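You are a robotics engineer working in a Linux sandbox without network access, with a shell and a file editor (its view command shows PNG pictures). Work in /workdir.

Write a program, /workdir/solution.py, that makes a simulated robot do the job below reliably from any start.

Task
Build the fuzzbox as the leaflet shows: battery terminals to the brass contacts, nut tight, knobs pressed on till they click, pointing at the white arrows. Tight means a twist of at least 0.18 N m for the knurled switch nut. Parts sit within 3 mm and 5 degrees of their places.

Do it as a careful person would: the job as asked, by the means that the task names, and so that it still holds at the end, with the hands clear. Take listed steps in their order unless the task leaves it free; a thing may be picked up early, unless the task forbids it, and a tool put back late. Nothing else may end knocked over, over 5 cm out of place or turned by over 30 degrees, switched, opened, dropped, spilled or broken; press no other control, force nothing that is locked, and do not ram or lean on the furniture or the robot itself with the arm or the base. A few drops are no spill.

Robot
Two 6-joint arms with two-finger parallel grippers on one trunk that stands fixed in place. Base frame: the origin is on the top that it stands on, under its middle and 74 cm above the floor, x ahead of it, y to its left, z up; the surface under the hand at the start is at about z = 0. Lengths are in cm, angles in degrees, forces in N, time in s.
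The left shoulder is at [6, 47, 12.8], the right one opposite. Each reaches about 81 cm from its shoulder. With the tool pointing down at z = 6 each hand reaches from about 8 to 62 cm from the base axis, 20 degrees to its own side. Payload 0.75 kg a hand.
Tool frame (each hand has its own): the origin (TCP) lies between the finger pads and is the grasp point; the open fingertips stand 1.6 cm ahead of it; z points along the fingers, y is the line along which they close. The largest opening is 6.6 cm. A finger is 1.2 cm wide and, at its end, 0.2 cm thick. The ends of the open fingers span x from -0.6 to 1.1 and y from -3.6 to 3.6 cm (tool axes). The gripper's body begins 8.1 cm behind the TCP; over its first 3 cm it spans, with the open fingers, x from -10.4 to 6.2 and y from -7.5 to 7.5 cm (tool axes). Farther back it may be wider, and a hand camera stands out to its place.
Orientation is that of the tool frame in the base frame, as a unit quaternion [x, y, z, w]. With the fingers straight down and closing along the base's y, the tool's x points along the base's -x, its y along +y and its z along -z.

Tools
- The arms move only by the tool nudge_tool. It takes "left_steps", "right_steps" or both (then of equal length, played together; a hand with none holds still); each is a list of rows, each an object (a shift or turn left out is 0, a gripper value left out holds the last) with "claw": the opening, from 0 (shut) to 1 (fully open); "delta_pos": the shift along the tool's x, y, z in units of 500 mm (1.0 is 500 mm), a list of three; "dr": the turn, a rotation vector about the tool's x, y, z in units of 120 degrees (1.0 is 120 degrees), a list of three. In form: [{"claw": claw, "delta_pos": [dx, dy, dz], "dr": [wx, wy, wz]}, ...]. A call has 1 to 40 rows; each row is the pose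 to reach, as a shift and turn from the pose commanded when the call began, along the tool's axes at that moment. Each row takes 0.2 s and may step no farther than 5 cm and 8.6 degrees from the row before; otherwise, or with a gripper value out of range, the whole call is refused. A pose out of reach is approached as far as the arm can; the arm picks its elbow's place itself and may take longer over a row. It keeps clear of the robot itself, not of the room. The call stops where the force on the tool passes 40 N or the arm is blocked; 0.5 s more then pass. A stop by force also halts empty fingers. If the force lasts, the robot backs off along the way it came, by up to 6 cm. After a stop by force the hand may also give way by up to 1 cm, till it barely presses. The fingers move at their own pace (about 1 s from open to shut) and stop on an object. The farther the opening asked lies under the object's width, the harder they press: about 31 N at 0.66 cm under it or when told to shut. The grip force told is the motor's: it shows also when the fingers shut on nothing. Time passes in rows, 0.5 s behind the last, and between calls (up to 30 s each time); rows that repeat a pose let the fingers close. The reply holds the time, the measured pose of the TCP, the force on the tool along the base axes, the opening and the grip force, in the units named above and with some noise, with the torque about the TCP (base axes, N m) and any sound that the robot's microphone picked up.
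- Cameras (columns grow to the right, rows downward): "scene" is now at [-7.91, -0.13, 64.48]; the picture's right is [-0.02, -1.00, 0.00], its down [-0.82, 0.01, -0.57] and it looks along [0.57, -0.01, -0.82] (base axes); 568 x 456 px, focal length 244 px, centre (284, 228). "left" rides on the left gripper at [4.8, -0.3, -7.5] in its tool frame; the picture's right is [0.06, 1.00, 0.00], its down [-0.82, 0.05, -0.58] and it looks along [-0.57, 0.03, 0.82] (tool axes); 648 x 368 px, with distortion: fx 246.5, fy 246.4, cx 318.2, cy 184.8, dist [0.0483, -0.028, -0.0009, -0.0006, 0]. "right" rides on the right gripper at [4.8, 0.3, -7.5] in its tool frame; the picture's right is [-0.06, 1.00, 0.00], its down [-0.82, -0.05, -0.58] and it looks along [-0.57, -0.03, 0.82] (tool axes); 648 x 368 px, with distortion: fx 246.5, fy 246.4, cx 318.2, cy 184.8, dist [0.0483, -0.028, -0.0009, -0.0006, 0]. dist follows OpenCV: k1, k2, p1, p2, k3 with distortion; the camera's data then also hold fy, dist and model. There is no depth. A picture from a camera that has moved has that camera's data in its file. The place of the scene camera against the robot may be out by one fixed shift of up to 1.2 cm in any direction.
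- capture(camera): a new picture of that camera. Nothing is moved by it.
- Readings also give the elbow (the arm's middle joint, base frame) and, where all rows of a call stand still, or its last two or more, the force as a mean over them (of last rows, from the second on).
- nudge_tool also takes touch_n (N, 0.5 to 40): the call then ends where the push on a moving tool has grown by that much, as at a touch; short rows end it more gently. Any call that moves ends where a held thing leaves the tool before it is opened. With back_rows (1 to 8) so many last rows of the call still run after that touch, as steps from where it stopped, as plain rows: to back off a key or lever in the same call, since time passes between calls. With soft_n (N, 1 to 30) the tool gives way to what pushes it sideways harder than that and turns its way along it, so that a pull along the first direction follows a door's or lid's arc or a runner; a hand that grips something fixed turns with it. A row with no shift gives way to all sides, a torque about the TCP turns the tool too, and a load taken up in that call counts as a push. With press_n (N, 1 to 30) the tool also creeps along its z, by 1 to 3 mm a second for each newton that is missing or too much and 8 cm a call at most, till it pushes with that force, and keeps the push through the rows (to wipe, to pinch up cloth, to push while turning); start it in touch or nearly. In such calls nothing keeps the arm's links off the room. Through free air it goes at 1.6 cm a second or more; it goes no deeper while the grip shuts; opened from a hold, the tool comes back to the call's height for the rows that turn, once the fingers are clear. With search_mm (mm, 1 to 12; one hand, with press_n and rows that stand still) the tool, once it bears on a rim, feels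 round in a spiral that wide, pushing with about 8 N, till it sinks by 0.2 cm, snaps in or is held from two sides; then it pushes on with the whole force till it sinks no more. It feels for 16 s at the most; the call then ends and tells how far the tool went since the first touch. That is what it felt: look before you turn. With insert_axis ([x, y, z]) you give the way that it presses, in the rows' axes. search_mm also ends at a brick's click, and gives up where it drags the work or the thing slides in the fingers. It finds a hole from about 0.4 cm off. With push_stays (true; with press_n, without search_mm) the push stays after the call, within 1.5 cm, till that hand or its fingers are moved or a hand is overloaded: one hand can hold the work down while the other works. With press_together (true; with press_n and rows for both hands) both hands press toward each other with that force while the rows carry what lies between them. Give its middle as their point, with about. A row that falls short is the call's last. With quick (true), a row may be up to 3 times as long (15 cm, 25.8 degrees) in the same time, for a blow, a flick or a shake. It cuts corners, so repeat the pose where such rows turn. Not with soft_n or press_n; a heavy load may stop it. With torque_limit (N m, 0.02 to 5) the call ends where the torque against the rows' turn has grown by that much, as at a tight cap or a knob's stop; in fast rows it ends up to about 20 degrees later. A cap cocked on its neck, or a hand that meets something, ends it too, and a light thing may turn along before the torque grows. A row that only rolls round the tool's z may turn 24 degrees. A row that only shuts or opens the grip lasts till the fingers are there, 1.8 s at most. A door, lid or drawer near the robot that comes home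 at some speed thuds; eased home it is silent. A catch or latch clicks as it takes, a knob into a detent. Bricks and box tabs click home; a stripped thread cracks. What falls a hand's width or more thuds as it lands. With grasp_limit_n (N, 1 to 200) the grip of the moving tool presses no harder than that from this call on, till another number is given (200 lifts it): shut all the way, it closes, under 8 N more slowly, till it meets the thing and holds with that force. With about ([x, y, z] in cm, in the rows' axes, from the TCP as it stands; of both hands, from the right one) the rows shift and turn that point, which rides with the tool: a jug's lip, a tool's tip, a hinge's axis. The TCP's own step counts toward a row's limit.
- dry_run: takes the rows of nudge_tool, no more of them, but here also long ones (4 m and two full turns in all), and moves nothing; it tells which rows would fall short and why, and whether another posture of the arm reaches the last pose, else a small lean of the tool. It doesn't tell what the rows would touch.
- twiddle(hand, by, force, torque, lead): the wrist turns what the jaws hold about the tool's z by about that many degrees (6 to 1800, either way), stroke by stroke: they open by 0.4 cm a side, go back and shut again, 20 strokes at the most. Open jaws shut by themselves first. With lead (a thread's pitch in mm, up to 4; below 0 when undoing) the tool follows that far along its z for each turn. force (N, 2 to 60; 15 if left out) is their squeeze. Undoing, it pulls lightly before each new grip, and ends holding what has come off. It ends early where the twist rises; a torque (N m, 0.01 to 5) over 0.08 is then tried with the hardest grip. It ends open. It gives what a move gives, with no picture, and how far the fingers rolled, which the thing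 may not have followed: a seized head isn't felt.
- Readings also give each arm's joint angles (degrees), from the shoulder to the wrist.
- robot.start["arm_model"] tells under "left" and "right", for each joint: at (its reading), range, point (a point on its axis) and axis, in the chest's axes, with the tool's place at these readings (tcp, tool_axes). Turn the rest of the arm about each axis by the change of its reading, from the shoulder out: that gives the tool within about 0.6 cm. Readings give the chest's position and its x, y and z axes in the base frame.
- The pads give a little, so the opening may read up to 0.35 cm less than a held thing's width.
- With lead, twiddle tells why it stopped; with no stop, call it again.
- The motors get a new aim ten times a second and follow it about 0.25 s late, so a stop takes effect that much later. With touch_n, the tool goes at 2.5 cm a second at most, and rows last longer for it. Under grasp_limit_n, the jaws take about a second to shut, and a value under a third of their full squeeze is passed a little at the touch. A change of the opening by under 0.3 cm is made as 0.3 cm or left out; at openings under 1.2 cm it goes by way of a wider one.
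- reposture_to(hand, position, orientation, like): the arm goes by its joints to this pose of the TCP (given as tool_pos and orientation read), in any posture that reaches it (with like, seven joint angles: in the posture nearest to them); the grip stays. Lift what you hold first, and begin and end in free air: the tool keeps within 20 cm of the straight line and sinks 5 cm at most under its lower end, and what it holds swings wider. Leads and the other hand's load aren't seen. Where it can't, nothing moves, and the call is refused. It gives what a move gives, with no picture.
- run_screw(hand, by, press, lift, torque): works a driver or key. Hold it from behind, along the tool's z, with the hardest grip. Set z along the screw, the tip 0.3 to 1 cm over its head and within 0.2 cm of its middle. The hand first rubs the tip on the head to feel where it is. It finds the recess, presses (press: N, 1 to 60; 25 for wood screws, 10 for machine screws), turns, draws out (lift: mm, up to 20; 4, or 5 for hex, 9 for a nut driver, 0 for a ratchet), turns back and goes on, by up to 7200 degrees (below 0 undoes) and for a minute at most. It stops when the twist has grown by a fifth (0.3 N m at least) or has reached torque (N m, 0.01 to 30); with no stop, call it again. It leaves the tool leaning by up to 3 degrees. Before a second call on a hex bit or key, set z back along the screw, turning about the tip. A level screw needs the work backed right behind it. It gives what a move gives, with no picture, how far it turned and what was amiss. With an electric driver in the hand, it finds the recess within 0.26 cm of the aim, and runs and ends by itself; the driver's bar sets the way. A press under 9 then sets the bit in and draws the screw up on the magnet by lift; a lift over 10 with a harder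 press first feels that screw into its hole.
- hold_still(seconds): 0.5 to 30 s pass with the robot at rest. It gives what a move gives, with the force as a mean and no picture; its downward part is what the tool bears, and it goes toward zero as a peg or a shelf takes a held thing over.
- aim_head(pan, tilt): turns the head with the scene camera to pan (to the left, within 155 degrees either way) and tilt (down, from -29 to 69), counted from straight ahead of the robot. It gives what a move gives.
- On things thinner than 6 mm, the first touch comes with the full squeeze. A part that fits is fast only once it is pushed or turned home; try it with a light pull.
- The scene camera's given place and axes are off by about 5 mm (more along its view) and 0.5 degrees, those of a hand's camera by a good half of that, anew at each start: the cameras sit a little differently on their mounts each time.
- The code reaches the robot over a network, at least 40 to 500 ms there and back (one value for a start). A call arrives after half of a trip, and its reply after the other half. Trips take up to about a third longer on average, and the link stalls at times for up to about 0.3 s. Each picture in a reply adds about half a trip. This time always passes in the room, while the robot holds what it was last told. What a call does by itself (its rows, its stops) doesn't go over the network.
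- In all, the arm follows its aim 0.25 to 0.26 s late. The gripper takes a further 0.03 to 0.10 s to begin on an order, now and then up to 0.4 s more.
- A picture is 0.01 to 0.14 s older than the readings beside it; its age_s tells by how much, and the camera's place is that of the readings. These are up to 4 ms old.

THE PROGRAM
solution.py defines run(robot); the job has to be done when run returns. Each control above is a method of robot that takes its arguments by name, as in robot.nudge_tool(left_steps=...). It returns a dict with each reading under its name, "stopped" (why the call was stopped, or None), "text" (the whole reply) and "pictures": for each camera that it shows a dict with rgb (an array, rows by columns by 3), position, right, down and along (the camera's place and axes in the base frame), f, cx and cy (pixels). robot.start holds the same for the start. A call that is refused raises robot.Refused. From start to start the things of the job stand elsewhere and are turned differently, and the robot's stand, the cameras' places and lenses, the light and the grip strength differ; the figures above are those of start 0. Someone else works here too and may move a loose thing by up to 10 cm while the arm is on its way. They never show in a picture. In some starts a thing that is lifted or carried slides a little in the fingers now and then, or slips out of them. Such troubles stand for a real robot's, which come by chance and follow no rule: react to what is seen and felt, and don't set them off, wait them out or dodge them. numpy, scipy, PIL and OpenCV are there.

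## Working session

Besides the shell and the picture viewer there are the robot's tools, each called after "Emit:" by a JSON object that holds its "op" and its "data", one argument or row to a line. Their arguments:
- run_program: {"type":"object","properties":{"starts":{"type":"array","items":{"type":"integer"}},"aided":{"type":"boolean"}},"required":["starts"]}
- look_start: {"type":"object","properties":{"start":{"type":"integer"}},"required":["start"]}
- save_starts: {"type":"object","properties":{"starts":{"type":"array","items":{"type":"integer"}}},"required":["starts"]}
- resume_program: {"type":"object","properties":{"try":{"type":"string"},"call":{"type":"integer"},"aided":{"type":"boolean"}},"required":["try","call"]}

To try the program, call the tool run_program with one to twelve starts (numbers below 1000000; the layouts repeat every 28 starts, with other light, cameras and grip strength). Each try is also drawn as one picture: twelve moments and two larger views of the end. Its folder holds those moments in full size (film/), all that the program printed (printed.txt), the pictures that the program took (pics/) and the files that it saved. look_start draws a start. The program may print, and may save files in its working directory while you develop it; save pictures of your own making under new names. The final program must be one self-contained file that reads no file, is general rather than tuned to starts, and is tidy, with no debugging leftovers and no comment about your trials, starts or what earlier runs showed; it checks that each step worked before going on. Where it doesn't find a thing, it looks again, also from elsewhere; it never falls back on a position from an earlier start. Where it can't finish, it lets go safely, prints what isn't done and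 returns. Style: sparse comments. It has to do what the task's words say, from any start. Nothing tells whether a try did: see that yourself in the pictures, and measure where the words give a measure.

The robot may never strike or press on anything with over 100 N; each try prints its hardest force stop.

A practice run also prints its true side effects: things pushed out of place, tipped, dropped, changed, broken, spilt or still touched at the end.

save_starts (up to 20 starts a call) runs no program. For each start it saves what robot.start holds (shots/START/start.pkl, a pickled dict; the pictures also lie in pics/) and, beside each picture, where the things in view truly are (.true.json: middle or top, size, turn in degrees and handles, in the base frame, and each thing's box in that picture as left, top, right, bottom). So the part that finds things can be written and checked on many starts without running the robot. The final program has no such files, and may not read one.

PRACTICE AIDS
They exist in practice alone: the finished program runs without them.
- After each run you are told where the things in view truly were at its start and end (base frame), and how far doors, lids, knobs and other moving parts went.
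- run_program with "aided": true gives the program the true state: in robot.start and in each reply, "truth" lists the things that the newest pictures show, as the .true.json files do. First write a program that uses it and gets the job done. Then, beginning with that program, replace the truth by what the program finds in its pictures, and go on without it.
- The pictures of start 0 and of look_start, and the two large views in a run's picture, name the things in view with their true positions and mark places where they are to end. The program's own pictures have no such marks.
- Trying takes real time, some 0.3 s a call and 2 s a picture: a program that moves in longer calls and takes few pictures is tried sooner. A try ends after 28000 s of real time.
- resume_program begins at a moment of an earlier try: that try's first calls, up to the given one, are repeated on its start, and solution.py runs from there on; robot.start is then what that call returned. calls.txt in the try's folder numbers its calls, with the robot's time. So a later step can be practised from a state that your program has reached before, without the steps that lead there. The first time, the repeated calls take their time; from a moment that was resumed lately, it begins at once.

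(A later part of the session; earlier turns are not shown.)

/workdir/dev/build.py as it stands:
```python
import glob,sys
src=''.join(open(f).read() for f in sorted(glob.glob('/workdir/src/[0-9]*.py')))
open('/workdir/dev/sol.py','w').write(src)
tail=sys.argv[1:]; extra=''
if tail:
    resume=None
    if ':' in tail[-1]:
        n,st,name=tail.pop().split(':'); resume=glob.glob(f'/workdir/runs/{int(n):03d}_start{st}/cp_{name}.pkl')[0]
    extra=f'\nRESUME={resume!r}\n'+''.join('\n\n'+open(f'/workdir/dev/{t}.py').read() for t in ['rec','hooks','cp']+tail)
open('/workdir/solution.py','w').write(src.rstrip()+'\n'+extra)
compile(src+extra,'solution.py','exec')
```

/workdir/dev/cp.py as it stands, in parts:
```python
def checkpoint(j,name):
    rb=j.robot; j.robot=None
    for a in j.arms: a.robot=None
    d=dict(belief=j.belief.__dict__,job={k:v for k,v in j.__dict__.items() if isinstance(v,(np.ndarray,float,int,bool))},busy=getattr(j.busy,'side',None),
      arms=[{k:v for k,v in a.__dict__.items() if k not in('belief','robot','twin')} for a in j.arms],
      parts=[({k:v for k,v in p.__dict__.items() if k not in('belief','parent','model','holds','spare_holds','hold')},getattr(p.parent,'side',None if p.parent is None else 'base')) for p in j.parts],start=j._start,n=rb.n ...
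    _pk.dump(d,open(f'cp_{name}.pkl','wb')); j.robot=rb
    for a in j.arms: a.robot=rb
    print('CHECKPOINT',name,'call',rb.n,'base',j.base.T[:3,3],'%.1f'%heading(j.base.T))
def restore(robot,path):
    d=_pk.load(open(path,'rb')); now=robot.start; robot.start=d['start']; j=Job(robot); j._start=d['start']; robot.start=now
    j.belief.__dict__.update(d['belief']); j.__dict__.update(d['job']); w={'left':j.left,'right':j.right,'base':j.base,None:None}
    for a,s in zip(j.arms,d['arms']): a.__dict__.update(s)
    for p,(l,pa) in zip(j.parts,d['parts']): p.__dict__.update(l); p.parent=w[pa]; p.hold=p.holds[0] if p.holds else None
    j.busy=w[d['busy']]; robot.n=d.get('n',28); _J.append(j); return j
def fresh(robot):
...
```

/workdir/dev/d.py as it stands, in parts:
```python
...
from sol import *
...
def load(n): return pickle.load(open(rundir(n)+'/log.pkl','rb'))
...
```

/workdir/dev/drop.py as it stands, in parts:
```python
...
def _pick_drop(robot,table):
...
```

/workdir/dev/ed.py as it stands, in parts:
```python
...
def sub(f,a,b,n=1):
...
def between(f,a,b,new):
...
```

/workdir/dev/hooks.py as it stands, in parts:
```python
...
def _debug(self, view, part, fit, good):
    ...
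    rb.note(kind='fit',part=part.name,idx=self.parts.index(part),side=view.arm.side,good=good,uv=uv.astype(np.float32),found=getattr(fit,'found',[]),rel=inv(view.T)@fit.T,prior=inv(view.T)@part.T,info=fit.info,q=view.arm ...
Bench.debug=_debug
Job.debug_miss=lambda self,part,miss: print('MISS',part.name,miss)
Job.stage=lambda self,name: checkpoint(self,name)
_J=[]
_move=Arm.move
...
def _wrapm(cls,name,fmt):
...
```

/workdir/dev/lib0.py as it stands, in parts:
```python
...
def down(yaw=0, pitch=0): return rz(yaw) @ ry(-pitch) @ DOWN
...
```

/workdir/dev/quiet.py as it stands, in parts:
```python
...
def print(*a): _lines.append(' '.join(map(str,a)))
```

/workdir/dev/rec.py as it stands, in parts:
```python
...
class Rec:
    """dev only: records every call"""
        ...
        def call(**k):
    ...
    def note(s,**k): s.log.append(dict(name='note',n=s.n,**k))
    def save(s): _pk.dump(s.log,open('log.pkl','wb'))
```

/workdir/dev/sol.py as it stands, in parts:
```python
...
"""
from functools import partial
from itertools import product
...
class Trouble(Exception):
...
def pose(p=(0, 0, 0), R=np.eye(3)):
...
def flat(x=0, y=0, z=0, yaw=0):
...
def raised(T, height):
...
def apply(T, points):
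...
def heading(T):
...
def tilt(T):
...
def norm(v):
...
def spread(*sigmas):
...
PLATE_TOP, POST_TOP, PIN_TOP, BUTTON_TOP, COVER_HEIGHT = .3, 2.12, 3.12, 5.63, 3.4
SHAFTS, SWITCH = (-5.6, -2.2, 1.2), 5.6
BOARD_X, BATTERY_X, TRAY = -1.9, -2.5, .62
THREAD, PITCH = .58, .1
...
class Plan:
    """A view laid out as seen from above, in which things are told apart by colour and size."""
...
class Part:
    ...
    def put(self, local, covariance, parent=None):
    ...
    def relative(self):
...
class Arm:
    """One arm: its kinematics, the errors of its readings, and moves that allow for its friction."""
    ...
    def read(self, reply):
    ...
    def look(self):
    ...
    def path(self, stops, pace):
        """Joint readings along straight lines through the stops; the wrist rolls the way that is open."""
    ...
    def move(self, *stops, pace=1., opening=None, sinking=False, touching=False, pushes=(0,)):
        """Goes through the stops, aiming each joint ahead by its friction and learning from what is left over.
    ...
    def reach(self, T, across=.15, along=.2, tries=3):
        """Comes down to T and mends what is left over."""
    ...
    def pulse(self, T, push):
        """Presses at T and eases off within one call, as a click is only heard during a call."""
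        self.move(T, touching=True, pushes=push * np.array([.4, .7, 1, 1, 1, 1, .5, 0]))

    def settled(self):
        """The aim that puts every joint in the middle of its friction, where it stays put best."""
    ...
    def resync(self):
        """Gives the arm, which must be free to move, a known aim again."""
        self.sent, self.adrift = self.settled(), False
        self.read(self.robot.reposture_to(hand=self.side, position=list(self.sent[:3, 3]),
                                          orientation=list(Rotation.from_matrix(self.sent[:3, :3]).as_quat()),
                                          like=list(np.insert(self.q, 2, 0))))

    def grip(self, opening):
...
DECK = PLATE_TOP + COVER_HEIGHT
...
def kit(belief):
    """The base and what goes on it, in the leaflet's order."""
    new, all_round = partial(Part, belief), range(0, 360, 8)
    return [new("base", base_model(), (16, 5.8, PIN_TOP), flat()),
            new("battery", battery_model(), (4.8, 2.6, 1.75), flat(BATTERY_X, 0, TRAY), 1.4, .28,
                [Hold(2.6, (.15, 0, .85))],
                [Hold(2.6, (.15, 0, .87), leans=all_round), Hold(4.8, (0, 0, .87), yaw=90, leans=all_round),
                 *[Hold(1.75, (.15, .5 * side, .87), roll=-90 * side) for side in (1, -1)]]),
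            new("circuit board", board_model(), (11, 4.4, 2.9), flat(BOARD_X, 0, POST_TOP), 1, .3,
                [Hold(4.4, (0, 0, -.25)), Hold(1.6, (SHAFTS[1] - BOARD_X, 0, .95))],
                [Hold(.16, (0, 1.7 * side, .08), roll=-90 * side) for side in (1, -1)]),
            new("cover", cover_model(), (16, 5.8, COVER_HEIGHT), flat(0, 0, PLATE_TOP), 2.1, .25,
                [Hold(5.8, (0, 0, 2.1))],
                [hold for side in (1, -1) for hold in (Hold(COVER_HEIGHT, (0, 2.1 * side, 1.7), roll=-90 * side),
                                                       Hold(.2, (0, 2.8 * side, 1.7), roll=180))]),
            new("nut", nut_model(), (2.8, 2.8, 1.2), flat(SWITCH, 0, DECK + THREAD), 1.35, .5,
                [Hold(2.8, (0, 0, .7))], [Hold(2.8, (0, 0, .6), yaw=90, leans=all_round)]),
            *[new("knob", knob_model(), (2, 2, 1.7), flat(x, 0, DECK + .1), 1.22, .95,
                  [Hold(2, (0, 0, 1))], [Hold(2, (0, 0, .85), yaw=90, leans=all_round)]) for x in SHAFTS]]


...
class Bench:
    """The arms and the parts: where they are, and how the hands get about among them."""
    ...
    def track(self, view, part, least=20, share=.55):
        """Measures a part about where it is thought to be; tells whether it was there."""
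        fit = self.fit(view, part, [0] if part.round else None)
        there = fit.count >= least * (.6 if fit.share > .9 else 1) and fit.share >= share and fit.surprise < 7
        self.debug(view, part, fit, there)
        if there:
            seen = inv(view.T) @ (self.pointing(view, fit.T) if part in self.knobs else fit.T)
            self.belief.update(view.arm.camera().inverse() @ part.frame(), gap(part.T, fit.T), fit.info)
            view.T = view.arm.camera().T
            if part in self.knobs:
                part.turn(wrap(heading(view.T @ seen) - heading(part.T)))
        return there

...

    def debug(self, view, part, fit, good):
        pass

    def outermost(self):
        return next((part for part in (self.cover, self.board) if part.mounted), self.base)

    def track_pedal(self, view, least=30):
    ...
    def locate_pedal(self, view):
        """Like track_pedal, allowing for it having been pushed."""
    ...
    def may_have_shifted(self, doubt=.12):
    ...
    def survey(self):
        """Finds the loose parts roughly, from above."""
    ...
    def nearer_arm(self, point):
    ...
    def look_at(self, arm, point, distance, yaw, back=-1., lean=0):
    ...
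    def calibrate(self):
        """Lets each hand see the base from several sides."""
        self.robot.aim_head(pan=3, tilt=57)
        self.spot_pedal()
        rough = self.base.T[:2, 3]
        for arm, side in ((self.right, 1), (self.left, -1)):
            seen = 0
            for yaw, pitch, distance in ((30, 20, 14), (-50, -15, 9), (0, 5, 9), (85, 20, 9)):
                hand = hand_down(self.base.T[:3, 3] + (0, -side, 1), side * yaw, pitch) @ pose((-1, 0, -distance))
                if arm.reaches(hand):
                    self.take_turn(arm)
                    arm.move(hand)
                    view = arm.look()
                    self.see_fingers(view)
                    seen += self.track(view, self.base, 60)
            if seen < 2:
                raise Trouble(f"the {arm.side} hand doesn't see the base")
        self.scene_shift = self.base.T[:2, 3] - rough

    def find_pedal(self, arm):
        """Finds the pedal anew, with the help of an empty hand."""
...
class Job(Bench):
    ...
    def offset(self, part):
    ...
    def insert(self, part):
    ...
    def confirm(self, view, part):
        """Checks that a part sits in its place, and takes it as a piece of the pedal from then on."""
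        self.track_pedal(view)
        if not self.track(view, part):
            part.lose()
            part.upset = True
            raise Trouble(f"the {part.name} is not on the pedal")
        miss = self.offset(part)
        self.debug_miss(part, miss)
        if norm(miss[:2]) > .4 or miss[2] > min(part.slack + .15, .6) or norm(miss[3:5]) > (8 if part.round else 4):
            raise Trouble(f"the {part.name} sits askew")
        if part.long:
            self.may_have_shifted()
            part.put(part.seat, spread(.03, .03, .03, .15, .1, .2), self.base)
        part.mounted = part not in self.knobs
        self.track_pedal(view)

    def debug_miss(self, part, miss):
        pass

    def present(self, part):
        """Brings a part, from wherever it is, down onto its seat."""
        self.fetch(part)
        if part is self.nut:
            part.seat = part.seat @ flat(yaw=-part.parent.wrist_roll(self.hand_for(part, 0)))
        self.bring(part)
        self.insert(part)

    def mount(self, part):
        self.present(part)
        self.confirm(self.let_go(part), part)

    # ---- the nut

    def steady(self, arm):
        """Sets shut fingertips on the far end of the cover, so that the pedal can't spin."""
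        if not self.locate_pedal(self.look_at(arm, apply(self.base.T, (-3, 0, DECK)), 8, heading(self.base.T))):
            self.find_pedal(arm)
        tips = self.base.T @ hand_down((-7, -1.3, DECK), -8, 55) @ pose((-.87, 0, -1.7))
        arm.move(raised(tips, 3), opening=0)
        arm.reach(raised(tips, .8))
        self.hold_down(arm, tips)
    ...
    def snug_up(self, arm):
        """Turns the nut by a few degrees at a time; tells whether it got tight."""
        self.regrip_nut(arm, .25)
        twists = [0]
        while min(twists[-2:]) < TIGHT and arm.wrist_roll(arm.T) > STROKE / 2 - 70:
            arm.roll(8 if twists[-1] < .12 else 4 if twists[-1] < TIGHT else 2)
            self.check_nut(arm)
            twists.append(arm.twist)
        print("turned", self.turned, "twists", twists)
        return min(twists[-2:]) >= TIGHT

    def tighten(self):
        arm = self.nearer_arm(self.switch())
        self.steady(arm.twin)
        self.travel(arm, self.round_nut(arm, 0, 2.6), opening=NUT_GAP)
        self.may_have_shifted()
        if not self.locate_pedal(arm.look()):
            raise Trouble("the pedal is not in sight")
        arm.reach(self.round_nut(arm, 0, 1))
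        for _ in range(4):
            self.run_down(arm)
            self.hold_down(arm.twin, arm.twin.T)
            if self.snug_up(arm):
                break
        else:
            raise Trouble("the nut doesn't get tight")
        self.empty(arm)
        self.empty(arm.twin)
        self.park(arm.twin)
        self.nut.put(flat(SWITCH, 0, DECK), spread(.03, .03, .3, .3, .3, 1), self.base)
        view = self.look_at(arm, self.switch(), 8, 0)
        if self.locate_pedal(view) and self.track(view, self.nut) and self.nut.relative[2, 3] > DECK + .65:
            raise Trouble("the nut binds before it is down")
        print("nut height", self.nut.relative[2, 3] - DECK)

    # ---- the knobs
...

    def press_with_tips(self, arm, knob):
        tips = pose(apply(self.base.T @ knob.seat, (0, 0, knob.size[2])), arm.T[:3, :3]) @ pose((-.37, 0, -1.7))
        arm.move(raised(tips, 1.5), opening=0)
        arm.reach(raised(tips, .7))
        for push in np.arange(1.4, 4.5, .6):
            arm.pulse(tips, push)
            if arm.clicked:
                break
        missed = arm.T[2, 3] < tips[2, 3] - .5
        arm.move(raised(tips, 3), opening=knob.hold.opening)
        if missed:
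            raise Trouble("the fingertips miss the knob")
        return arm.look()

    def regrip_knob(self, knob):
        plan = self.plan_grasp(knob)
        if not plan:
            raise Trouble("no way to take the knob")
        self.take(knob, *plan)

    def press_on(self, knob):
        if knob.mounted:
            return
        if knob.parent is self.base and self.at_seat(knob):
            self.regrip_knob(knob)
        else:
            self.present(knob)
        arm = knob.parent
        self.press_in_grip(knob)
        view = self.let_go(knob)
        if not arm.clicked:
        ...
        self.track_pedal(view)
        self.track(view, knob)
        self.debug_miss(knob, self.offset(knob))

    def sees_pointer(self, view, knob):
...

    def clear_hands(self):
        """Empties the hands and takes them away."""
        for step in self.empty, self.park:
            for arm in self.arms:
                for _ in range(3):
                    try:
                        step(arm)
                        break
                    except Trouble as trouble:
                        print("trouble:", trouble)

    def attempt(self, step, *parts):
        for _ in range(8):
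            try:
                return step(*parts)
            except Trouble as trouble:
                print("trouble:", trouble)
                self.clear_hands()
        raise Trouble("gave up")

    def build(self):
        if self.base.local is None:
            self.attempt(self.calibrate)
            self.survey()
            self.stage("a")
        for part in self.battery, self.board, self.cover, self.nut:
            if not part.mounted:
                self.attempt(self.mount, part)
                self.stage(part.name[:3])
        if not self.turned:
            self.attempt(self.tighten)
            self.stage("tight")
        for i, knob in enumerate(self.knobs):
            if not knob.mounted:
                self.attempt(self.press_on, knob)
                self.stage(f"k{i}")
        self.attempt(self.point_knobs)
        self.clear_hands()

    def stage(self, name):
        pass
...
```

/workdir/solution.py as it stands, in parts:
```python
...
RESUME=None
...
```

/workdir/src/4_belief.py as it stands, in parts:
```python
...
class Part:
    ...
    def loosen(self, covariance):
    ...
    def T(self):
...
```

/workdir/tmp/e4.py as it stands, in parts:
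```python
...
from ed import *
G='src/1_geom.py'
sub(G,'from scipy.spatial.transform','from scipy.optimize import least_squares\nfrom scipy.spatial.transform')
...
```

Emit:
{"op": "resume_program", "data": {
  "try": "028_start7",
  "call": 68
}}

```text
start 7: the program ran to its end; ended at 176 s after 32 calls; force stops 0; side effects: none; picture: runs/048_start7/film.png
truly, at the start (base frame, cm): yellow pedal battery middle [34.8, 22.0, 2.0], turned 152.0 degrees; fuzz circuit board middle [26.5, -17.0, 3.6], turned -90.0 degrees; orange pedal cover middle [37.3, 30.9, 2.8], turned 165.0 degrees; knurled switch nut middle [37.2, 13.6, 1.7], turned -78.0 degrees; black pedal knob middle [43.2, -5.3, 2.0], turned 102.0 degrees; black pedal knob middle [42.7, -12.2, 2.0], turned 61.0 degrees; black pedal knob middle [35.1, -16.5, 2.0], turned 116.0 degrees; pedal base middle [27.5, 4.0, 4.1], turned -90.0 degrees; pedal parts board middle [34.0, 4.0, 1.1], turned -90.0 degrees; fuzzbox leaflet middle [59.8, 5.5, 13.3], turned -90.0 degrees; teal t-shirt middle [59.2, -34.8, 4.4], its own corners (two of the hem, then the upper outer ends) [[49.8, -35.6, 0.3], [60.2, -32.9, 0.2], [51.1, -47.6, 1.2], [52.3, -28.8, 0.1]], the middle of its top edge [70.2, -38.0, 0.5], 12% lying open
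truly, at the end (base frame, cm): yellow pedal battery middle [27.6, 6.5, 2.8], turned -90.0 degrees; fuzz circuit board middle [27.6, 6.0, 5.1], turned -90.0 degrees; orange pedal cover middle [37.3, 30.9, 2.8], turned 165.0 degrees; knurled switch nut middle [37.2, 13.6, 1.7], turned -78.0 degrees; black pedal knob middle [43.2, -5.3, 2.0], turned 102.0 degrees; black pedal knob middle [42.7, -12.2, 2.0], turned 61.0 degrees; black pedal knob middle [35.1, -16.5, 2.0], turned 116.0 degrees; pedal base middle [27.6, 4.1, 4.1], turned -90.0 degrees; pedal parts board middle [34.0, 4.0, 1.1], turned -90.0 degrees; fuzzbox leaflet middle [59.8, 5.5, 13.3], turned -90.0 degrees
DONE
```

Emit:
{"op": "resume_program", "data": {
  "try": "028_start0",
  "call": 43
}}

```text
start 0: the program ran to its end; ended at 148 s after 34 calls; force stops 0; side effects: none; picture: runs/049_start0/film.png
truly, at the start (base frame, cm): yellow pedal battery middle [43.2, 20.1, 2.0], turned 105.0 degrees; fuzz circuit board middle [26.5, -17.0, 3.6], turned -90.0 degrees; orange pedal cover middle [16.6, 15.5, 2.4], turned -64.0 degrees; knurled switch nut middle [36.3, 12.4, 1.7], turned -55.0 degrees; black pedal knob middle [37.5, -2.0, 2.0], turned -65.0 degrees; black pedal knob middle [34.6, -7.4, 2.0], turned 103.0 degrees; black pedal knob middle [41.5, -15.0, 2.0], turned -137.0 degrees; pedal base middle [27.5, 4.0, 4.1], turned -90.0 degrees; pedal parts board middle [34.0, 4.0, 1.1], turned -90.0 degrees; fuzzbox leaflet middle [59.8, -1.9, 13.3], turned -90.0 degrees; teal t-shirt middle [59.2, -34.8, 4.4], its own corners (two of the hem, then the upper outer ends) [[49.8, -35.6, 0.3], [60.2, -32.9, 0.2], [51.1, -47.6, 1.2], [52.3, -28.8, 0.1]], the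 middle of its top edge [70.2, -38.0, 0.5], 12% lying open
truly, at the end (base frame, cm): yellow pedal battery middle [27.5, 6.6, 3.0], turned -90.0 degrees; fuzz circuit board middle [26.5, -17.0, 3.6], turned -90.0 degrees; orange pedal cover middle [16.6, 15.5, 2.4], turned -64.0 degrees; knurled switch nut middle [36.3, 12.4, 1.7], turned -55.0 degrees; black pedal knob middle [34.6, -7.4, 2.0], turned 103.0 degrees; black pedal knob middle [41.5, -15.0, 2.0], turned -137.0 degrees; pedal base middle [27.4, 4.2, 4.1], turned -90.0 degrees; pedal parts board middle [34.0, 4.0, 1.1], turned -90.0 degrees; fuzzbox leaflet middle [59.8, -1.9, 13.3], turned -90.0 degrees; teal t-shirt middle [59.2, -34.8, 4.4], its own corners (two of the hem, then the upper outer ends) [[49.8, -35.6, 0.3], [60.2, -32.9, 0.2], [51.1, -47.6, 1.2], [52.3, -28.8, 0.1]], the middle of its top edge [70.2, -38.0, 0.5], 12% lying open
DONE
```

```bash
cd /workdir && cp -r src tmp/src_run49; grep -h "^MISS battery" runs/029_*/dev.txt runs/04[4-9]*/dev.txt runs/028_start10/dev.txt; python3 - <<'EOF'
import json,glob
t=json.load(open(glob.glob('/workdir/shots/4/pics/*scene*.true.json')[0]))
print(t.keys())
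for x in t['things']:
    if 'batt' in x['name'] or 'base' in x['name']: print(x)
EOF
```

```text
MISS battery [-0.04 -0.    0.26  1.01  2.11  0.77]
MISS battery [-0.1   0.03  0.01 -0.7   1.26  0.  ]
MISS battery [-0.02  0.05  0.04 -0.04  2.33 -0.34]
MISS battery [ 0.02 -0.03  0.18 -0.14  1.27  0.33]
MISS battery [0.04 0.06 0.04 0.38 1.37 0.06]
MISS battery [ 0.12  0.01  0.01 -0.09 -1.51  0.31]
MISS battery [-0.04  0.05  0.18  0.64  0.51  0.12]
MISS battery [ 0.04  0.05  0.17 -0.15  0.49  0.4 ]
MISS battery [0.01 0.04 0.18 1.01 2.31 0.68]
MISS battery [-0.08  0.04  0.09  0.24  2.39  0.54]
MISS battery [ 0.03  0.06  0.14 -0.02  1.2   0.19]
MISS battery [-0.06  0.01  0.16 -0.22  2.44 -0.48]
MISS battery [0.02 0.03 0.15 0.48 1.12 0.19]
MISS battery [ 0.04  0.05  0.17 -0.13  0.93 -0.14]
MISS battery [ 0.01  0.04  0.16 -0.05  1.89 -0.19]
MISS battery [-0.02  0.04  0.2   0.8   1.64  0.33]
dict_keys(['time_s', 'things'])
{'name': 'yellow pedal battery', 'centre': [35.0, 22.1, 2.0], 'size': [4.8, 2.6, 1.8], 'yaw': -177.0, 'tilt': 0, 'foot_top_z': [1.1, 2.9], 'box': [212, 201, 224, 217]}
{'name': 'pedal base', 'centre': [27.5, 4.0, 4.1], 'size': [16.0, 5.8, 5.9], 'yaw': -90.0, 'tilt': 0, 'foot_top_z': [1.1, 7.0], 'box': [249, 221, 306, 242]}
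```

```bash
cd /workdir && ls runs/047_start10 runs/047_start10/film runs/047_start10/pics | head -50
```

```text
runs/047_start10:
calls.txt
dev.txt
film
film.png
log.pkl
pics
printed.txt
solution.py

runs/047_start10/film:
00_0s.png
01_17s.png
02_31s.png
03_44s.png
04_56s.png
05_66s.png
06_78s.png
07_92s.png
08_101s.png
09_117s.png
10_142s.png
11_155s.png

runs/047_start10/pics:
083_scene.json
083_scene.png
086_right.json
086_right.png
090_right.json
090_right.png
093_right.json
093_right.png
096_right.json
096_right.png
099_right.json
099_right.png
102_right.json
102_right.png
105_right.json
105_right.png
108_right.json
108_right.png
115_right.json
115_right.png
119_right.json
119_right.png
```

View /workdir/runs/049_start0/film.png

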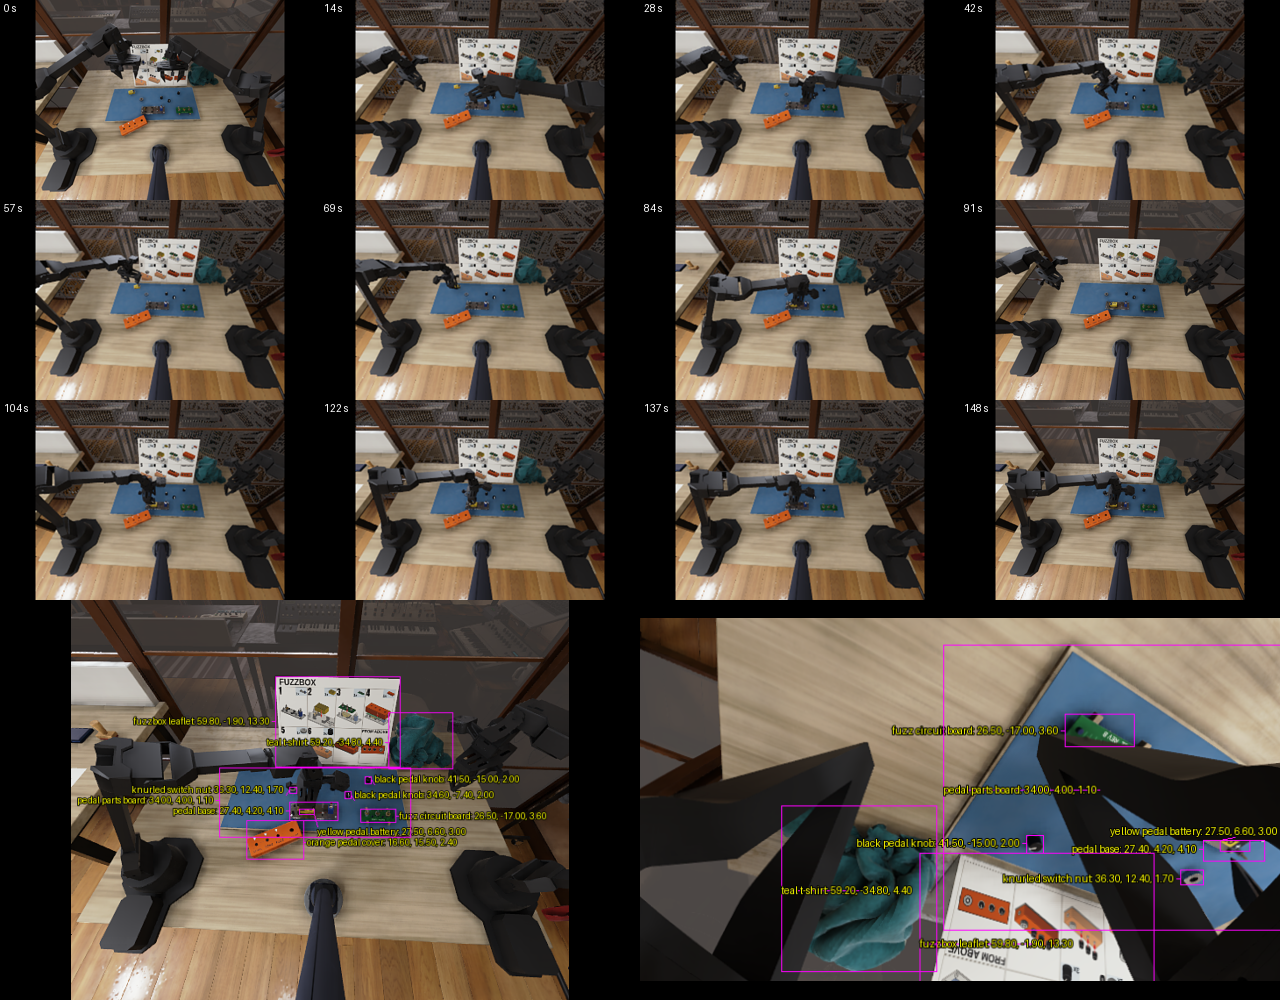

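```bash
cd /workdir && for r in 049_start0 029_start22 029_start23; do echo == $r; awk '/off \[/{p=1} p{print} /^MISS battery/{exit}' runs/$r/dev.txt | grep -vE "^  \[|hold" | tail -9 | sed -E 's/ t=[0-9.]+//; s/err.*\] f/f/' | cut -c1-150; done; grep -h "^MISS circuit" runs/029_*/dev.txt | head -12; python3 dev/multi.py -s 1.6 -k 150 0 500 260 -c 2 -p 49:0/77 47:10/37 2>&1 | tail -1
```

```text
== 049_start0
[69] Lt [27.25  5.9   5.43] y-90 f [ 0.1 -1.3  2.2] w 2.55 off [-0.05  0.01  1.4   0.03  0.19  0.06]  
[70] Lt [27.25  5.9   4.93] y-90 f [ 1.5 -0.9  1.9] w 2.55 off [-0.07  0.    0.82 -0.05  0.3   0.23]  
[71] Lt [27.25  5.9   4.43] y-90 f [-0.1  0.4  1.8] w 2.55 off [-0.05 -0.05  0.26 -0.06  0.16 -0.08]  
[72] Lt [27.25  5.9   3.93] y-90 f [-0.2 -1.1  4.7] w 2.55 off [ 0.04  0.    0.09  0.03 -0.22 -0.07]  
[73] Lt [27.25  5.9   3.45] y-90 f [-0.5  0.3 12.5] w 2.55 off [ 0.03  0.05  0.01 -0.05 -0.3  -0.07]  
LOWER battery True off [ 0.08  0.06  0.02  0.36 -0.03 -0.18]
[75] L grip 3.9 -> 3.95 f [-0.3 -0.1 -0.9]  
[76] L  [27.27  5.92  7.38] y-90 f [ 0.2 -1.2 -2.8] w 3.95   
MISS battery [ 0.01  0.04  0.16 -0.05  1.89 -0.19]
== 029_start22
[45] Lt [27.31  5.89  5.55] y-89 f [ 0.  -0.3  2.2] w 2.55 off [ 0.01  0.05  1.39 -0.    0.01 -0.05]  
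[46] Lt [27.31  5.89  5.05] y-89 f [ 1.2 -0.8  1.9] w 2.55 off [-0.    0.02  0.94 -0.07 -0.07 -0.25]  
[47] Lt [27.31  5.89  4.55] y-89 f [ 1.  -0.5  1.4] w 2.55 off [-0.02 -0.05  0.38 -0.13 -0.14 -0.29]  
[48] Lt [27.31  5.89  4.05] y-89 f [ 1.5 -1.1  4.8] w 2.55 off [ 0.08 -0.03  0.06  0.13 -0.36 -0.26]  
[49] Lt [27.31  5.89  3.57] y-89 f [-2.9  4.1 11.8] w 2.55 off [ 0.08 -0.01  0.01  0.06 -0.44 -0.25]  
LOWER battery True off [-0.04  0.01  0.1   0.96  0.28  0.52]
[51] L grip 3.9 -> 3.95 f [-0.3  0.7 -1.3]  
[52] L  [27.21  5.94  7.27] y-89 f [-0.6  0.8 -3.3] w 3.95   
MISS battery [-0.04 -0.    0.26  1.01  2.11  0.77]
== 029_start23
[47] Lt [26.88  6.26  3.9 ] y-89 f [ 0.3 -0.6  8.7] w 2.54 off [ 0.12  0.    0.68  0.15 -0.26 -0.02]  
[48] Lt [26.88  6.26  4.12] y-89 f [-1.2  4.4  3.4] w 2.54 off [-0.13  0.1   0.52 -0.19  0.2  -0.08]  
[49] Lt [26.88  6.26  3.56] y-89 f [0.6 4.3 9. ] w 2.54 off [-0.13  0.11  0.49 -0.18  0.2  -0.  ]  
[50] Lt [27.06  6.26  3.93] y-89 f [-3.1  8.7 -1.6] w 2.54 off [-0.1   0.1   0.22 -0.35  0.36 -0.15]  
[51] Lt [26.88  6.26  3.25] y-89 f [ 1.7 -3.3 12.9] w 2.54 off [-0.04  0.11 -0.04  0.28 -0.34  0.06]  
LOWER battery True off [-0.17  0.05  0.04 -0.55  2.01 -0.23]
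[53] L grip 3.9 -> 3.93 f [ 1.5 -2.3  1.6]  
[54] L  [27.22  6.38  7.05] y-89 f [-1.5  0.9 -3.2] w 3.93   
MISS battery [-0.1   0.03  0.01 -0.7   1.26  0.  ]
MISS circuit board [-0.15  0.07  0.08  0.36  0.2   0.12]
MISS circuit board [-0.13 -0.03  0.05 -0.02  0.14 -0.19]
MISS circuit board [-0.1  -0.06  0.01 -0.3   0.34  0.1 ]
MISS circuit board [-0.01 -0.04  0.   -0.14  0.19  0.44]
MISS circuit board [-0.16  0.08  0.02  0.58 -0.18  0.16]
MISS circuit board [-0.09  0.03  0.03 -0.03  0.03  0.09]
MISS circuit board [-0.15  0.07  0.    0.49 -0.12  0.  ]
MISS circuit board [-0.12 -0.02  0.07 -0.27  0.24  0.2 ]
MISS circuit board [-0.11 -0.    0.   -0.5   0.31  0.17]
MISS circuit board [-0.11 -0.04  0.05 -0.03  0.2  -0.22]
MISS circuit board [-0.18 -0.    0.   -0.23  0.04  0.36]
MISS circuit board [-0.1  -0.    0.02 -0.    0.17  0.32]
```

```bash
cd /workdir && grep -h CHECKPOINT runs/029_start22/dev.txt | head -3; for d in runs/029_*; do awk '/CHECKPOINT nut/{exit} /snap|click/{print FILENAME, $0}' $d/dev.txt | cut -c1-60; done; cat > dev/x12.py <<'EOF'
def run(robot):
    robot=Rec(robot)
    try:
        j=restore(robot,RESUME); j.plan=None; arm=j.busy; b=j.battery
        v=arm.look(); j.track_pedal(v); j.track(v,b); print('start',j.offset(b))
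        tips=pose(apply(j.base.T@b.seat,(0,0,1.75)),arm.T[:3,:3])@pose((-.37,0,-1.7))
        arm.move(raised(tips,1.5),opening=0); arm.reach(raised(tips,.7))
        for push in (0,.5,1,1.5,2,2.6,3.2,3.8):
            arm.move(raised(tips,-.3),touching=True,pushes=(push*.5,push,push,push))
            print('PUSH',push,'dz %.2f'%(arm.T[2,3]-tips[2,3]),arm.force,robot.last.get('heard'))
        arm.move(raised(tips,3.5),opening=5)
        v=arm.look(); j.may_have_shifted(); j.track_pedal(v); b.loosen(spread(.1,.1,.3,2,2,2)); j.track(v,b); print('PUSH end',j.offset(b))
        j.clear_hands()
    except Exception:
        import traceback; print(traceback.format_exc())
    finally: robot.save(); open('dev.txt','w').write('\n'.join(_lines)+'\n'); _bi.print('\n'.join(l for l in _lines if l.startswith(('start','PUSH','trouble','Trace'))))
EOF
python3 dev/build.py quiet x12 29:22:bat
```

```text
CHECKPOINT a call 25 base [27.23  3.68  1.33] -89.3
CHECKPOINT bat call 53 base [27.26  3.73  1.24] -89.7
CHECKPOINT cir call 78 base [27.31  3.85  1.26] -89.9
```

Emit:
{"op": "resume_program", "data": {
  "try": "029_start22",
  "call": 53
}}

```text
start 22: the program ran to its end; ended at 102 s after 11 calls; force stops 1, the hardest at 40 N; side effects: none; picture: runs/050_start22/film.png
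truly, at the start (base frame, cm): yellow pedal battery middle [39.7, 29.5, 2.0], turned 72.0 degrees; fuzz circuit board middle [26.5, -17.0, 3.6], turned -90.0 degrees; orange pedal cover middle [29.1, 31.4, 2.8], turned 99.0 degrees; knurled switch nut middle [36.8, 20.0, 1.7], turned 88.0 degrees; black pedal knob middle [37.5, -2.0, 2.0], turned -65.0 degrees; black pedal knob middle [42.8, -7.8, 2.0], turned -158.0 degrees; black pedal knob middle [41.5, -12.5, 2.0], turned -64.0 degrees; pedal base middle [27.5, 4.0, 4.1], turned -90.0 degrees; pedal parts board middle [34.0, 4.0, 1.1], turned -90.0 degrees; fuzzbox leaflet middle [59.5, -0.4, 13.3], turned -89.0 degrees; teal t-shirt middle [59.2, -34.8, 4.4], its own corners (two of the hem, then the upper outer ends) [[49.8, -35.6, 0.3], [60.2, -32.9, 0.2], [51.1, -47.6, 1.2], [52.3, -28.8, 0.1]], the middle of its top edge [70.2, -38.0, 0.5], 12% lying open
truly, at the end (base frame, cm): yellow pedal battery middle [27.5, 6.4, 2.6], turned -90.0 degrees; fuzz circuit board middle [26.5, -17.0, 3.6], turned -90.0 degrees; orange pedal cover middle [29.1, 31.4, 2.8], turned 99.0 degrees; knurled switch nut middle [36.8, 20.0, 1.7], turned 88.0 degrees; black pedal knob middle [37.5, -2.0, 2.0], turned -65.0 degrees; black pedal knob middle [42.8, -7.8, 2.0], turned -158.0 degrees; black pedal knob middle [41.5, -12.5, 2.0], turned -64.0 degrees; pedal base middle [27.5, 4.0, 4.1], turned -90.0 degrees; pedal parts board middle [34.0, 4.0, 1.1], turned -90.0 degrees; fuzzbox leaflet middle [59.5, -0.4, 13.3], turned -89.0 degrees; teal t-shirt middle [59.2, -34.8, 4.4], its own corners (two of the hem, then the upper outer ends) [[49.8, -35.6, 0.3], [60.2, -32.9, 0.2], [51.1, -47.6, 1.2], [52.3, -28.8, 0.1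]], the middle of its top edge [70.2, -38.0, 0.5], 12% lying open
start [-0.04 -0.    0.26  0.98  2.19  0.75]
PUSH 0 dz 0.17 [-0.3  2.4 11.1] None
PUSH 0.5 dz 0.02 [ 0.5  0.7 12.2] None
PUSH 1 dz -0.08 [-0.6  2.9 15.6] None
PUSH 1.5 dz -0.16 [-2.   4.1 19.1] None
PUSH 2 dz -0.17 [-3.2  5.6 22. ] None
PUSH 2.6 dz -0.17 [-0.6  6.  27.4] None
PUSH 3.2 dz -0.17 [-1.1  2.4 33.3] None
Traceback (most recent call last):
  File "solution.py", line 2015, in run
    arm.move(raised(tips,-.3),touching=True,pushes=(push*.5,push,push,push))
    ~~~~~~~~^^^^^^^^^^^^^^^^^^^^^^^^^^^^^^^^^^^^^^^^^^^^^^^^^^^^^^^^^^^^^^^^
  File "solution.py", line 1962, in _mv
    try: return _move(self,*stops,**k)
                ~~~~~^^^^^^^^^^^^^^^^^
  File "solution.py", line 971, in move
    raise Trouble(stopped)
<run_path>.Trouble: stopped in row 5 (left hand): the force on the tool passed its limit at 40 N (the readings are from after the stop); the commanded pose is now the measured one
```

```bash
cd /workdir && cat > tmp/e17.py <<'EOF'
import sys; sys.path.insert(0,'/workdir/dev')
from ed import *
sub(M,'BOARD_X, BATTERY_X, TRAY = -1.9, -2.5, .62','BOARD_X, BATTERY_X = -1.9, -2.5')
sub(J,'flat(BATTERY_X, 0, TRAY), 1.4, .28,','flat(BATTERY_X, 0, PLATE_TOP), 1.7, .6,')
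sub(S,'''        if norm(miss[:2]) > .4 or miss[2] > min(part.slack + .15, .6) or''','''        if norm(miss[:2]) > .4 or miss[2] > (.6 if part.round else part.slack + .15) or''')
sub(S,'''        self.debug_miss(part, miss)
''','')
between(S,'    def debug_miss','    def present','')
sub(S,'''        self.track(view, knob)
        self.debug_miss(knob, self.offset(knob))
''','''        self.track(view, knob)
''')
sub(S,'''                self.debug_miss(knob, self.offset(knob))
''','')
sub(S,'''        print("turned", self.turned, "twists", twists)
''','')
sub(S,'''        print("nut height", self.nut.relative[2, 3] - DECK)
''','')
sub(J,'''        self.debug(view, part, fit, there)
''','')
between(J,'    def debug(','    def outermost','')
between(S,'    def press_with_tips','    def regrip_knob','')
sub(S,'''    # ---- the nut
''','''    def press_with_tips(self, arm, part):
        """Pushes a part onto its seat with shut fingertips, ever harder, up to about 30 N or till it clicks."""
        tips = pose(apply(self.base.T @ part.seat, (0, 0, part.size[2])), arm.T[:3, :3]) @ pose((-.37, 0, -1.7))
        arm.move(raised(tips, 1.7), opening=0)
        arm.reach(raised(tips, .9))
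        arm.clicked = False
        for push in (1.4, 2, 2.6, 3.1):
            if not arm.pulse(tips, push) or arm.clicked:
                break
        missed = arm.T[2, 3] < tips[2, 3] - .5
        arm.move(raised(tips, 3.5), opening=part.hold.opening)
        if missed:
            raise Trouble(f"the fingertips miss the {part.name}")
        return arm.look()

    def press_battery(self):
        """The battery sits tight between its contacts and the tray's end, and has to be pushed down."""
        top = apply(self.battery.T, (0, 0, self.battery.size[2]))
        arm = self.busy or self.nearer_arm(top)
        if not self.locate_pedal(self.look_at(arm, top, 6, heading(arm.T) - 180)):
            self.find_pedal(arm)
        view = self.press_with_tips(arm, self.battery)
        self.battery.put(self.battery.seat, spread(.1, .1, .3, 2, 2, 2), self.base)
        if not (self.locate_pedal(view) and self.track(view, self.battery)) or self.offset(self.battery)[2] > .3:
            raise Trouble("the battery is not down in its tray")

    # ---- the nut
''')
sub(A,'''        """Presses at T and eases off within one call, as a click is only heard during a call."""
        self.move(T, touching=True, pushes=push * np.array([.4, .7, 1, 1, 1, 1, .5, 0]))
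''','''        """Presses at T and eases off within one call, as a click is only heard during a call; False at the force limit."""
        try:
            self.move(T, touching=True, pushes=push * np.array([.4, .7, 1, 1, 1, 1, .5, 0]))
        except Trouble as trouble:
            if "force" not in str(trouble):
                raise
            return False
        return True
''')
sub(A,'''        self.sent, self.adrift = self.settled(), False
        self.read(self.robot.reposture_to(hand=self.side, position=list(self.sent[:3, 3]),
                                          orientation=list(Rotation.from_matrix(self.sent[:3, :3]).as_quat()),
                                          like=list(np.insert(self.q, 2, 0))))
''','''        aim = self.settled()
        with suppress(self.robot.Refused):
            self.read(self.robot.reposture_to(hand=self.side, position=list(aim[:3, 3]),
                                              orientation=list(Rotation.from_matrix(aim[:3, :3]).as_quat()),
                                              like=list(np.insert(self.q, 2, 0))))
            self.sent, self.adrift = aim, False
''')
sub('src/1_geom.py','from functools','from contextlib import suppress\nfrom functools')
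sub(J,'''        self.scene_shift = self.base.T[:2, 3] - rough
''','''        self.scene_shift += self.base.T[:2, 3] - rough
        self.survey()
''')
sub(J,'"""Lets each hand see the base from several sides."""','"""Lets each hand see the base from several sides, then looks for the parts."""')
between(S,'    def clear_hands',None,'''    def clear_hands(self):
        """Empties the hands and takes them away."""
        for step, arm in product((self.empty, self.park), self.arms):
            for _ in range(3):
                with suppress(Trouble, self.robot.Refused):
                    step(arm)
                    break

    def attempt(self, step, *parts):
        for tries_left in range(7, -1, -1):
            try:
                return step(*parts)
            except (Trouble, self.robot.Refused, np.linalg.LinAlgError):
                if not tries_left:
                    raise
                self.clear_hands()

    def steps(self):
        return [("finding the pedal's base", self.calibrate),
                ("setting the battery in", self.mount, self.battery),
                ("pressing the battery down", self.press_battery),
                ("fitting the circuit board", self.mount, self.board),
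                ("fitting the cover", self.mount, self.cover),
                ("setting the nut on", self.mount, self.nut),
                ("tightening the nut", self.tighten),
                *[(f"pressing knob {i} on", self.press_on, knob) for i, knob in enumerate(self.knobs, 1)],
                ("pointing the knobs at the arrows", self.point_knobs)]


def run(robot):
    job = Job(robot)
    steps = job.steps()
    try:
        while steps:
            job.attempt(*steps[0][1:])
            steps.pop(0)
    except Exception as error:
        print(f"Stopped: {error}. Not done: {', '.join(step[0] for step in steps)}.")
    job.clear_hands()
''')
EOF
python3 tmp/e17.py
python3 - <<'EOF'
s=open('/workdir/dev/hooks.py').read()
s=s.replace('''Bench.debug=_debug
Job.debug_miss=lambda self,part,miss: print('MISS',part.name,miss)
Job.stage=lambda self,name: checkpoint(self,name)
''','''_fit,_track=Bench.fit,Bench.track
def _fit2(s,*a): s._f=_fit(s,*a); return s._f
def _track2(s,view,part,least=20,share=.55):
    def f(*a):
        fit=_fit(s,*a); _debug(s,view,part,fit,fit.count>=least*(.6 if fit.share>.9 else 1) and fit.share>=share and fit.surprise<7); return fit
    s.fit=f
    try: return _track(s,view,part,least,share)
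    finally: del s.fit
Bench.track=_track2
_attempt=Job.attempt
def _attempt2(s,step,*parts):
    def g(*a):
        try: return step(*a)
        except Exception as t:
            print('trouble:',t)
            if not isinstance(t,Trouble):
                import traceback; print(traceback.format_exc())
            raise
    _attempt(s,g,*parts); s.done=getattr(s,'done',0)+1
    for p in parts or {3:[s.battery],7:[s.nut],11:s.knobs}.get(s.done,[]): print('MISS',p.name,s.offset(p))
    checkpoint(s,'- a bat home cir cov nut tight k0 k1 k2 end'.split()[s.done])
Job.attempt=_attempt2
''')
s+='''_wrapm(Job,'snug_up',lambda s,a,k,r:f"turned {s.turned:.0f} {r} {a[0].twist}")
_ex=Bench.examine
def _examine(s,part):
    s.robot.note(kind='examine0',part=part.name,idx=s.parts.index(part),rough=part.T,all=[None if p.local is None else p.T for p in s.parts])
    r=_ex(s,part); print('EXAMINE',part.name,r,part.T[:3,3],'yaw %.0f'%heading(part.T),'up',part.T[2,:3]); return r
Bench.examine=_examine
_lk=Arm.look
def _look(s):
    v=_lk(s); s.robot.note(kind='look',cam=v.T,hand=s.T,opening=s.opening); return v
Arm.look=_look
_wrapm(Job,'plan_turn',lambda s,a,k,r:f"TURN {a[0].name[:3]} "+(f"{r[0].side[0]} w{r[1].width} {180-tilt(a[0].T@r[2]):.0f}>{180-tilt(r[3]@r[2]):.0f} t{tilt(a[0].T):.0f}>{tilt(r[3]):.0f} goal {r[3][:3,3]}" if r else 'none'))
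'''
open('/workdir/dev/hooks.py','w').write(s)
s=open('/workdir/dev/cp.py').read()
s=s.replace("isinstance(v,(np.ndarray,float,int,bool))}","isinstance(v,(np.ndarray,float,int,bool))},mat=j.plan.mat")
s=s.replace("    j.busy=w[d['busy']];","    j.plan=Plan.__new__(Plan); j.plan.mat=d.get('mat')\n    j.busy=w[d['busy']];")
open('/workdir/dev/cp.py','w').write(s)
EOF
cat > dev/full.py <<'EOF'
import builtins as _bi, os as _os
_lines=[]
def print(*a): _lines.append(' '.join(map(str,a)))
def run(robot):
    robot=Rec(robot)
    try:
        j=restore(robot,RESUME) if RESUME else fresh(robot)
        if 'TABLE' in globals() and not RESUME: _pick_drop(robot,TABLE)
        try:
            for step in j.steps()[getattr(j,'done',0):]: j.attempt(*step[1:])
            print('DONE')
        except Trouble as t: print('GAVEUP',t)
        j.clear_hands()
    except Exception:
        import traceback; print(traceback.format_exc())
    finally:
        robot.save(); open('dev.txt','w').write('\n'.join(_lines)+'\n')
        _bi.print('; '.join(l.replace('trouble: ','')[:30] for l in _lines if l.startswith(('trouble','Trace','TURN','DONE','GAVEUP','DROP')))[:330])
EOF
cat > dev/x13.py <<'EOF'
TABLE=[[('battery',.25)],[('circuit board',.5)],[('cover',.05)],[('nut',.5)],[('knob',.4)],[('knob',.0)],
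       [('battery',.8)],[('circuit board',.0)],[('cover',.5)],[('nut',.0)],[('cover',.25)],[('circuit board',.22)]]
EOF
sed -i 's/^    key=tuple.*/    import os as _os/' dev/drop.py
python3 dev/build.py drop x13 full && grep -n "TRAY\|debug\|print(" dev/sol.py
```

```text
1929:        print(f"Stopped: {error}. Not done: {', '.join(step[0] for step in steps)}.")
```

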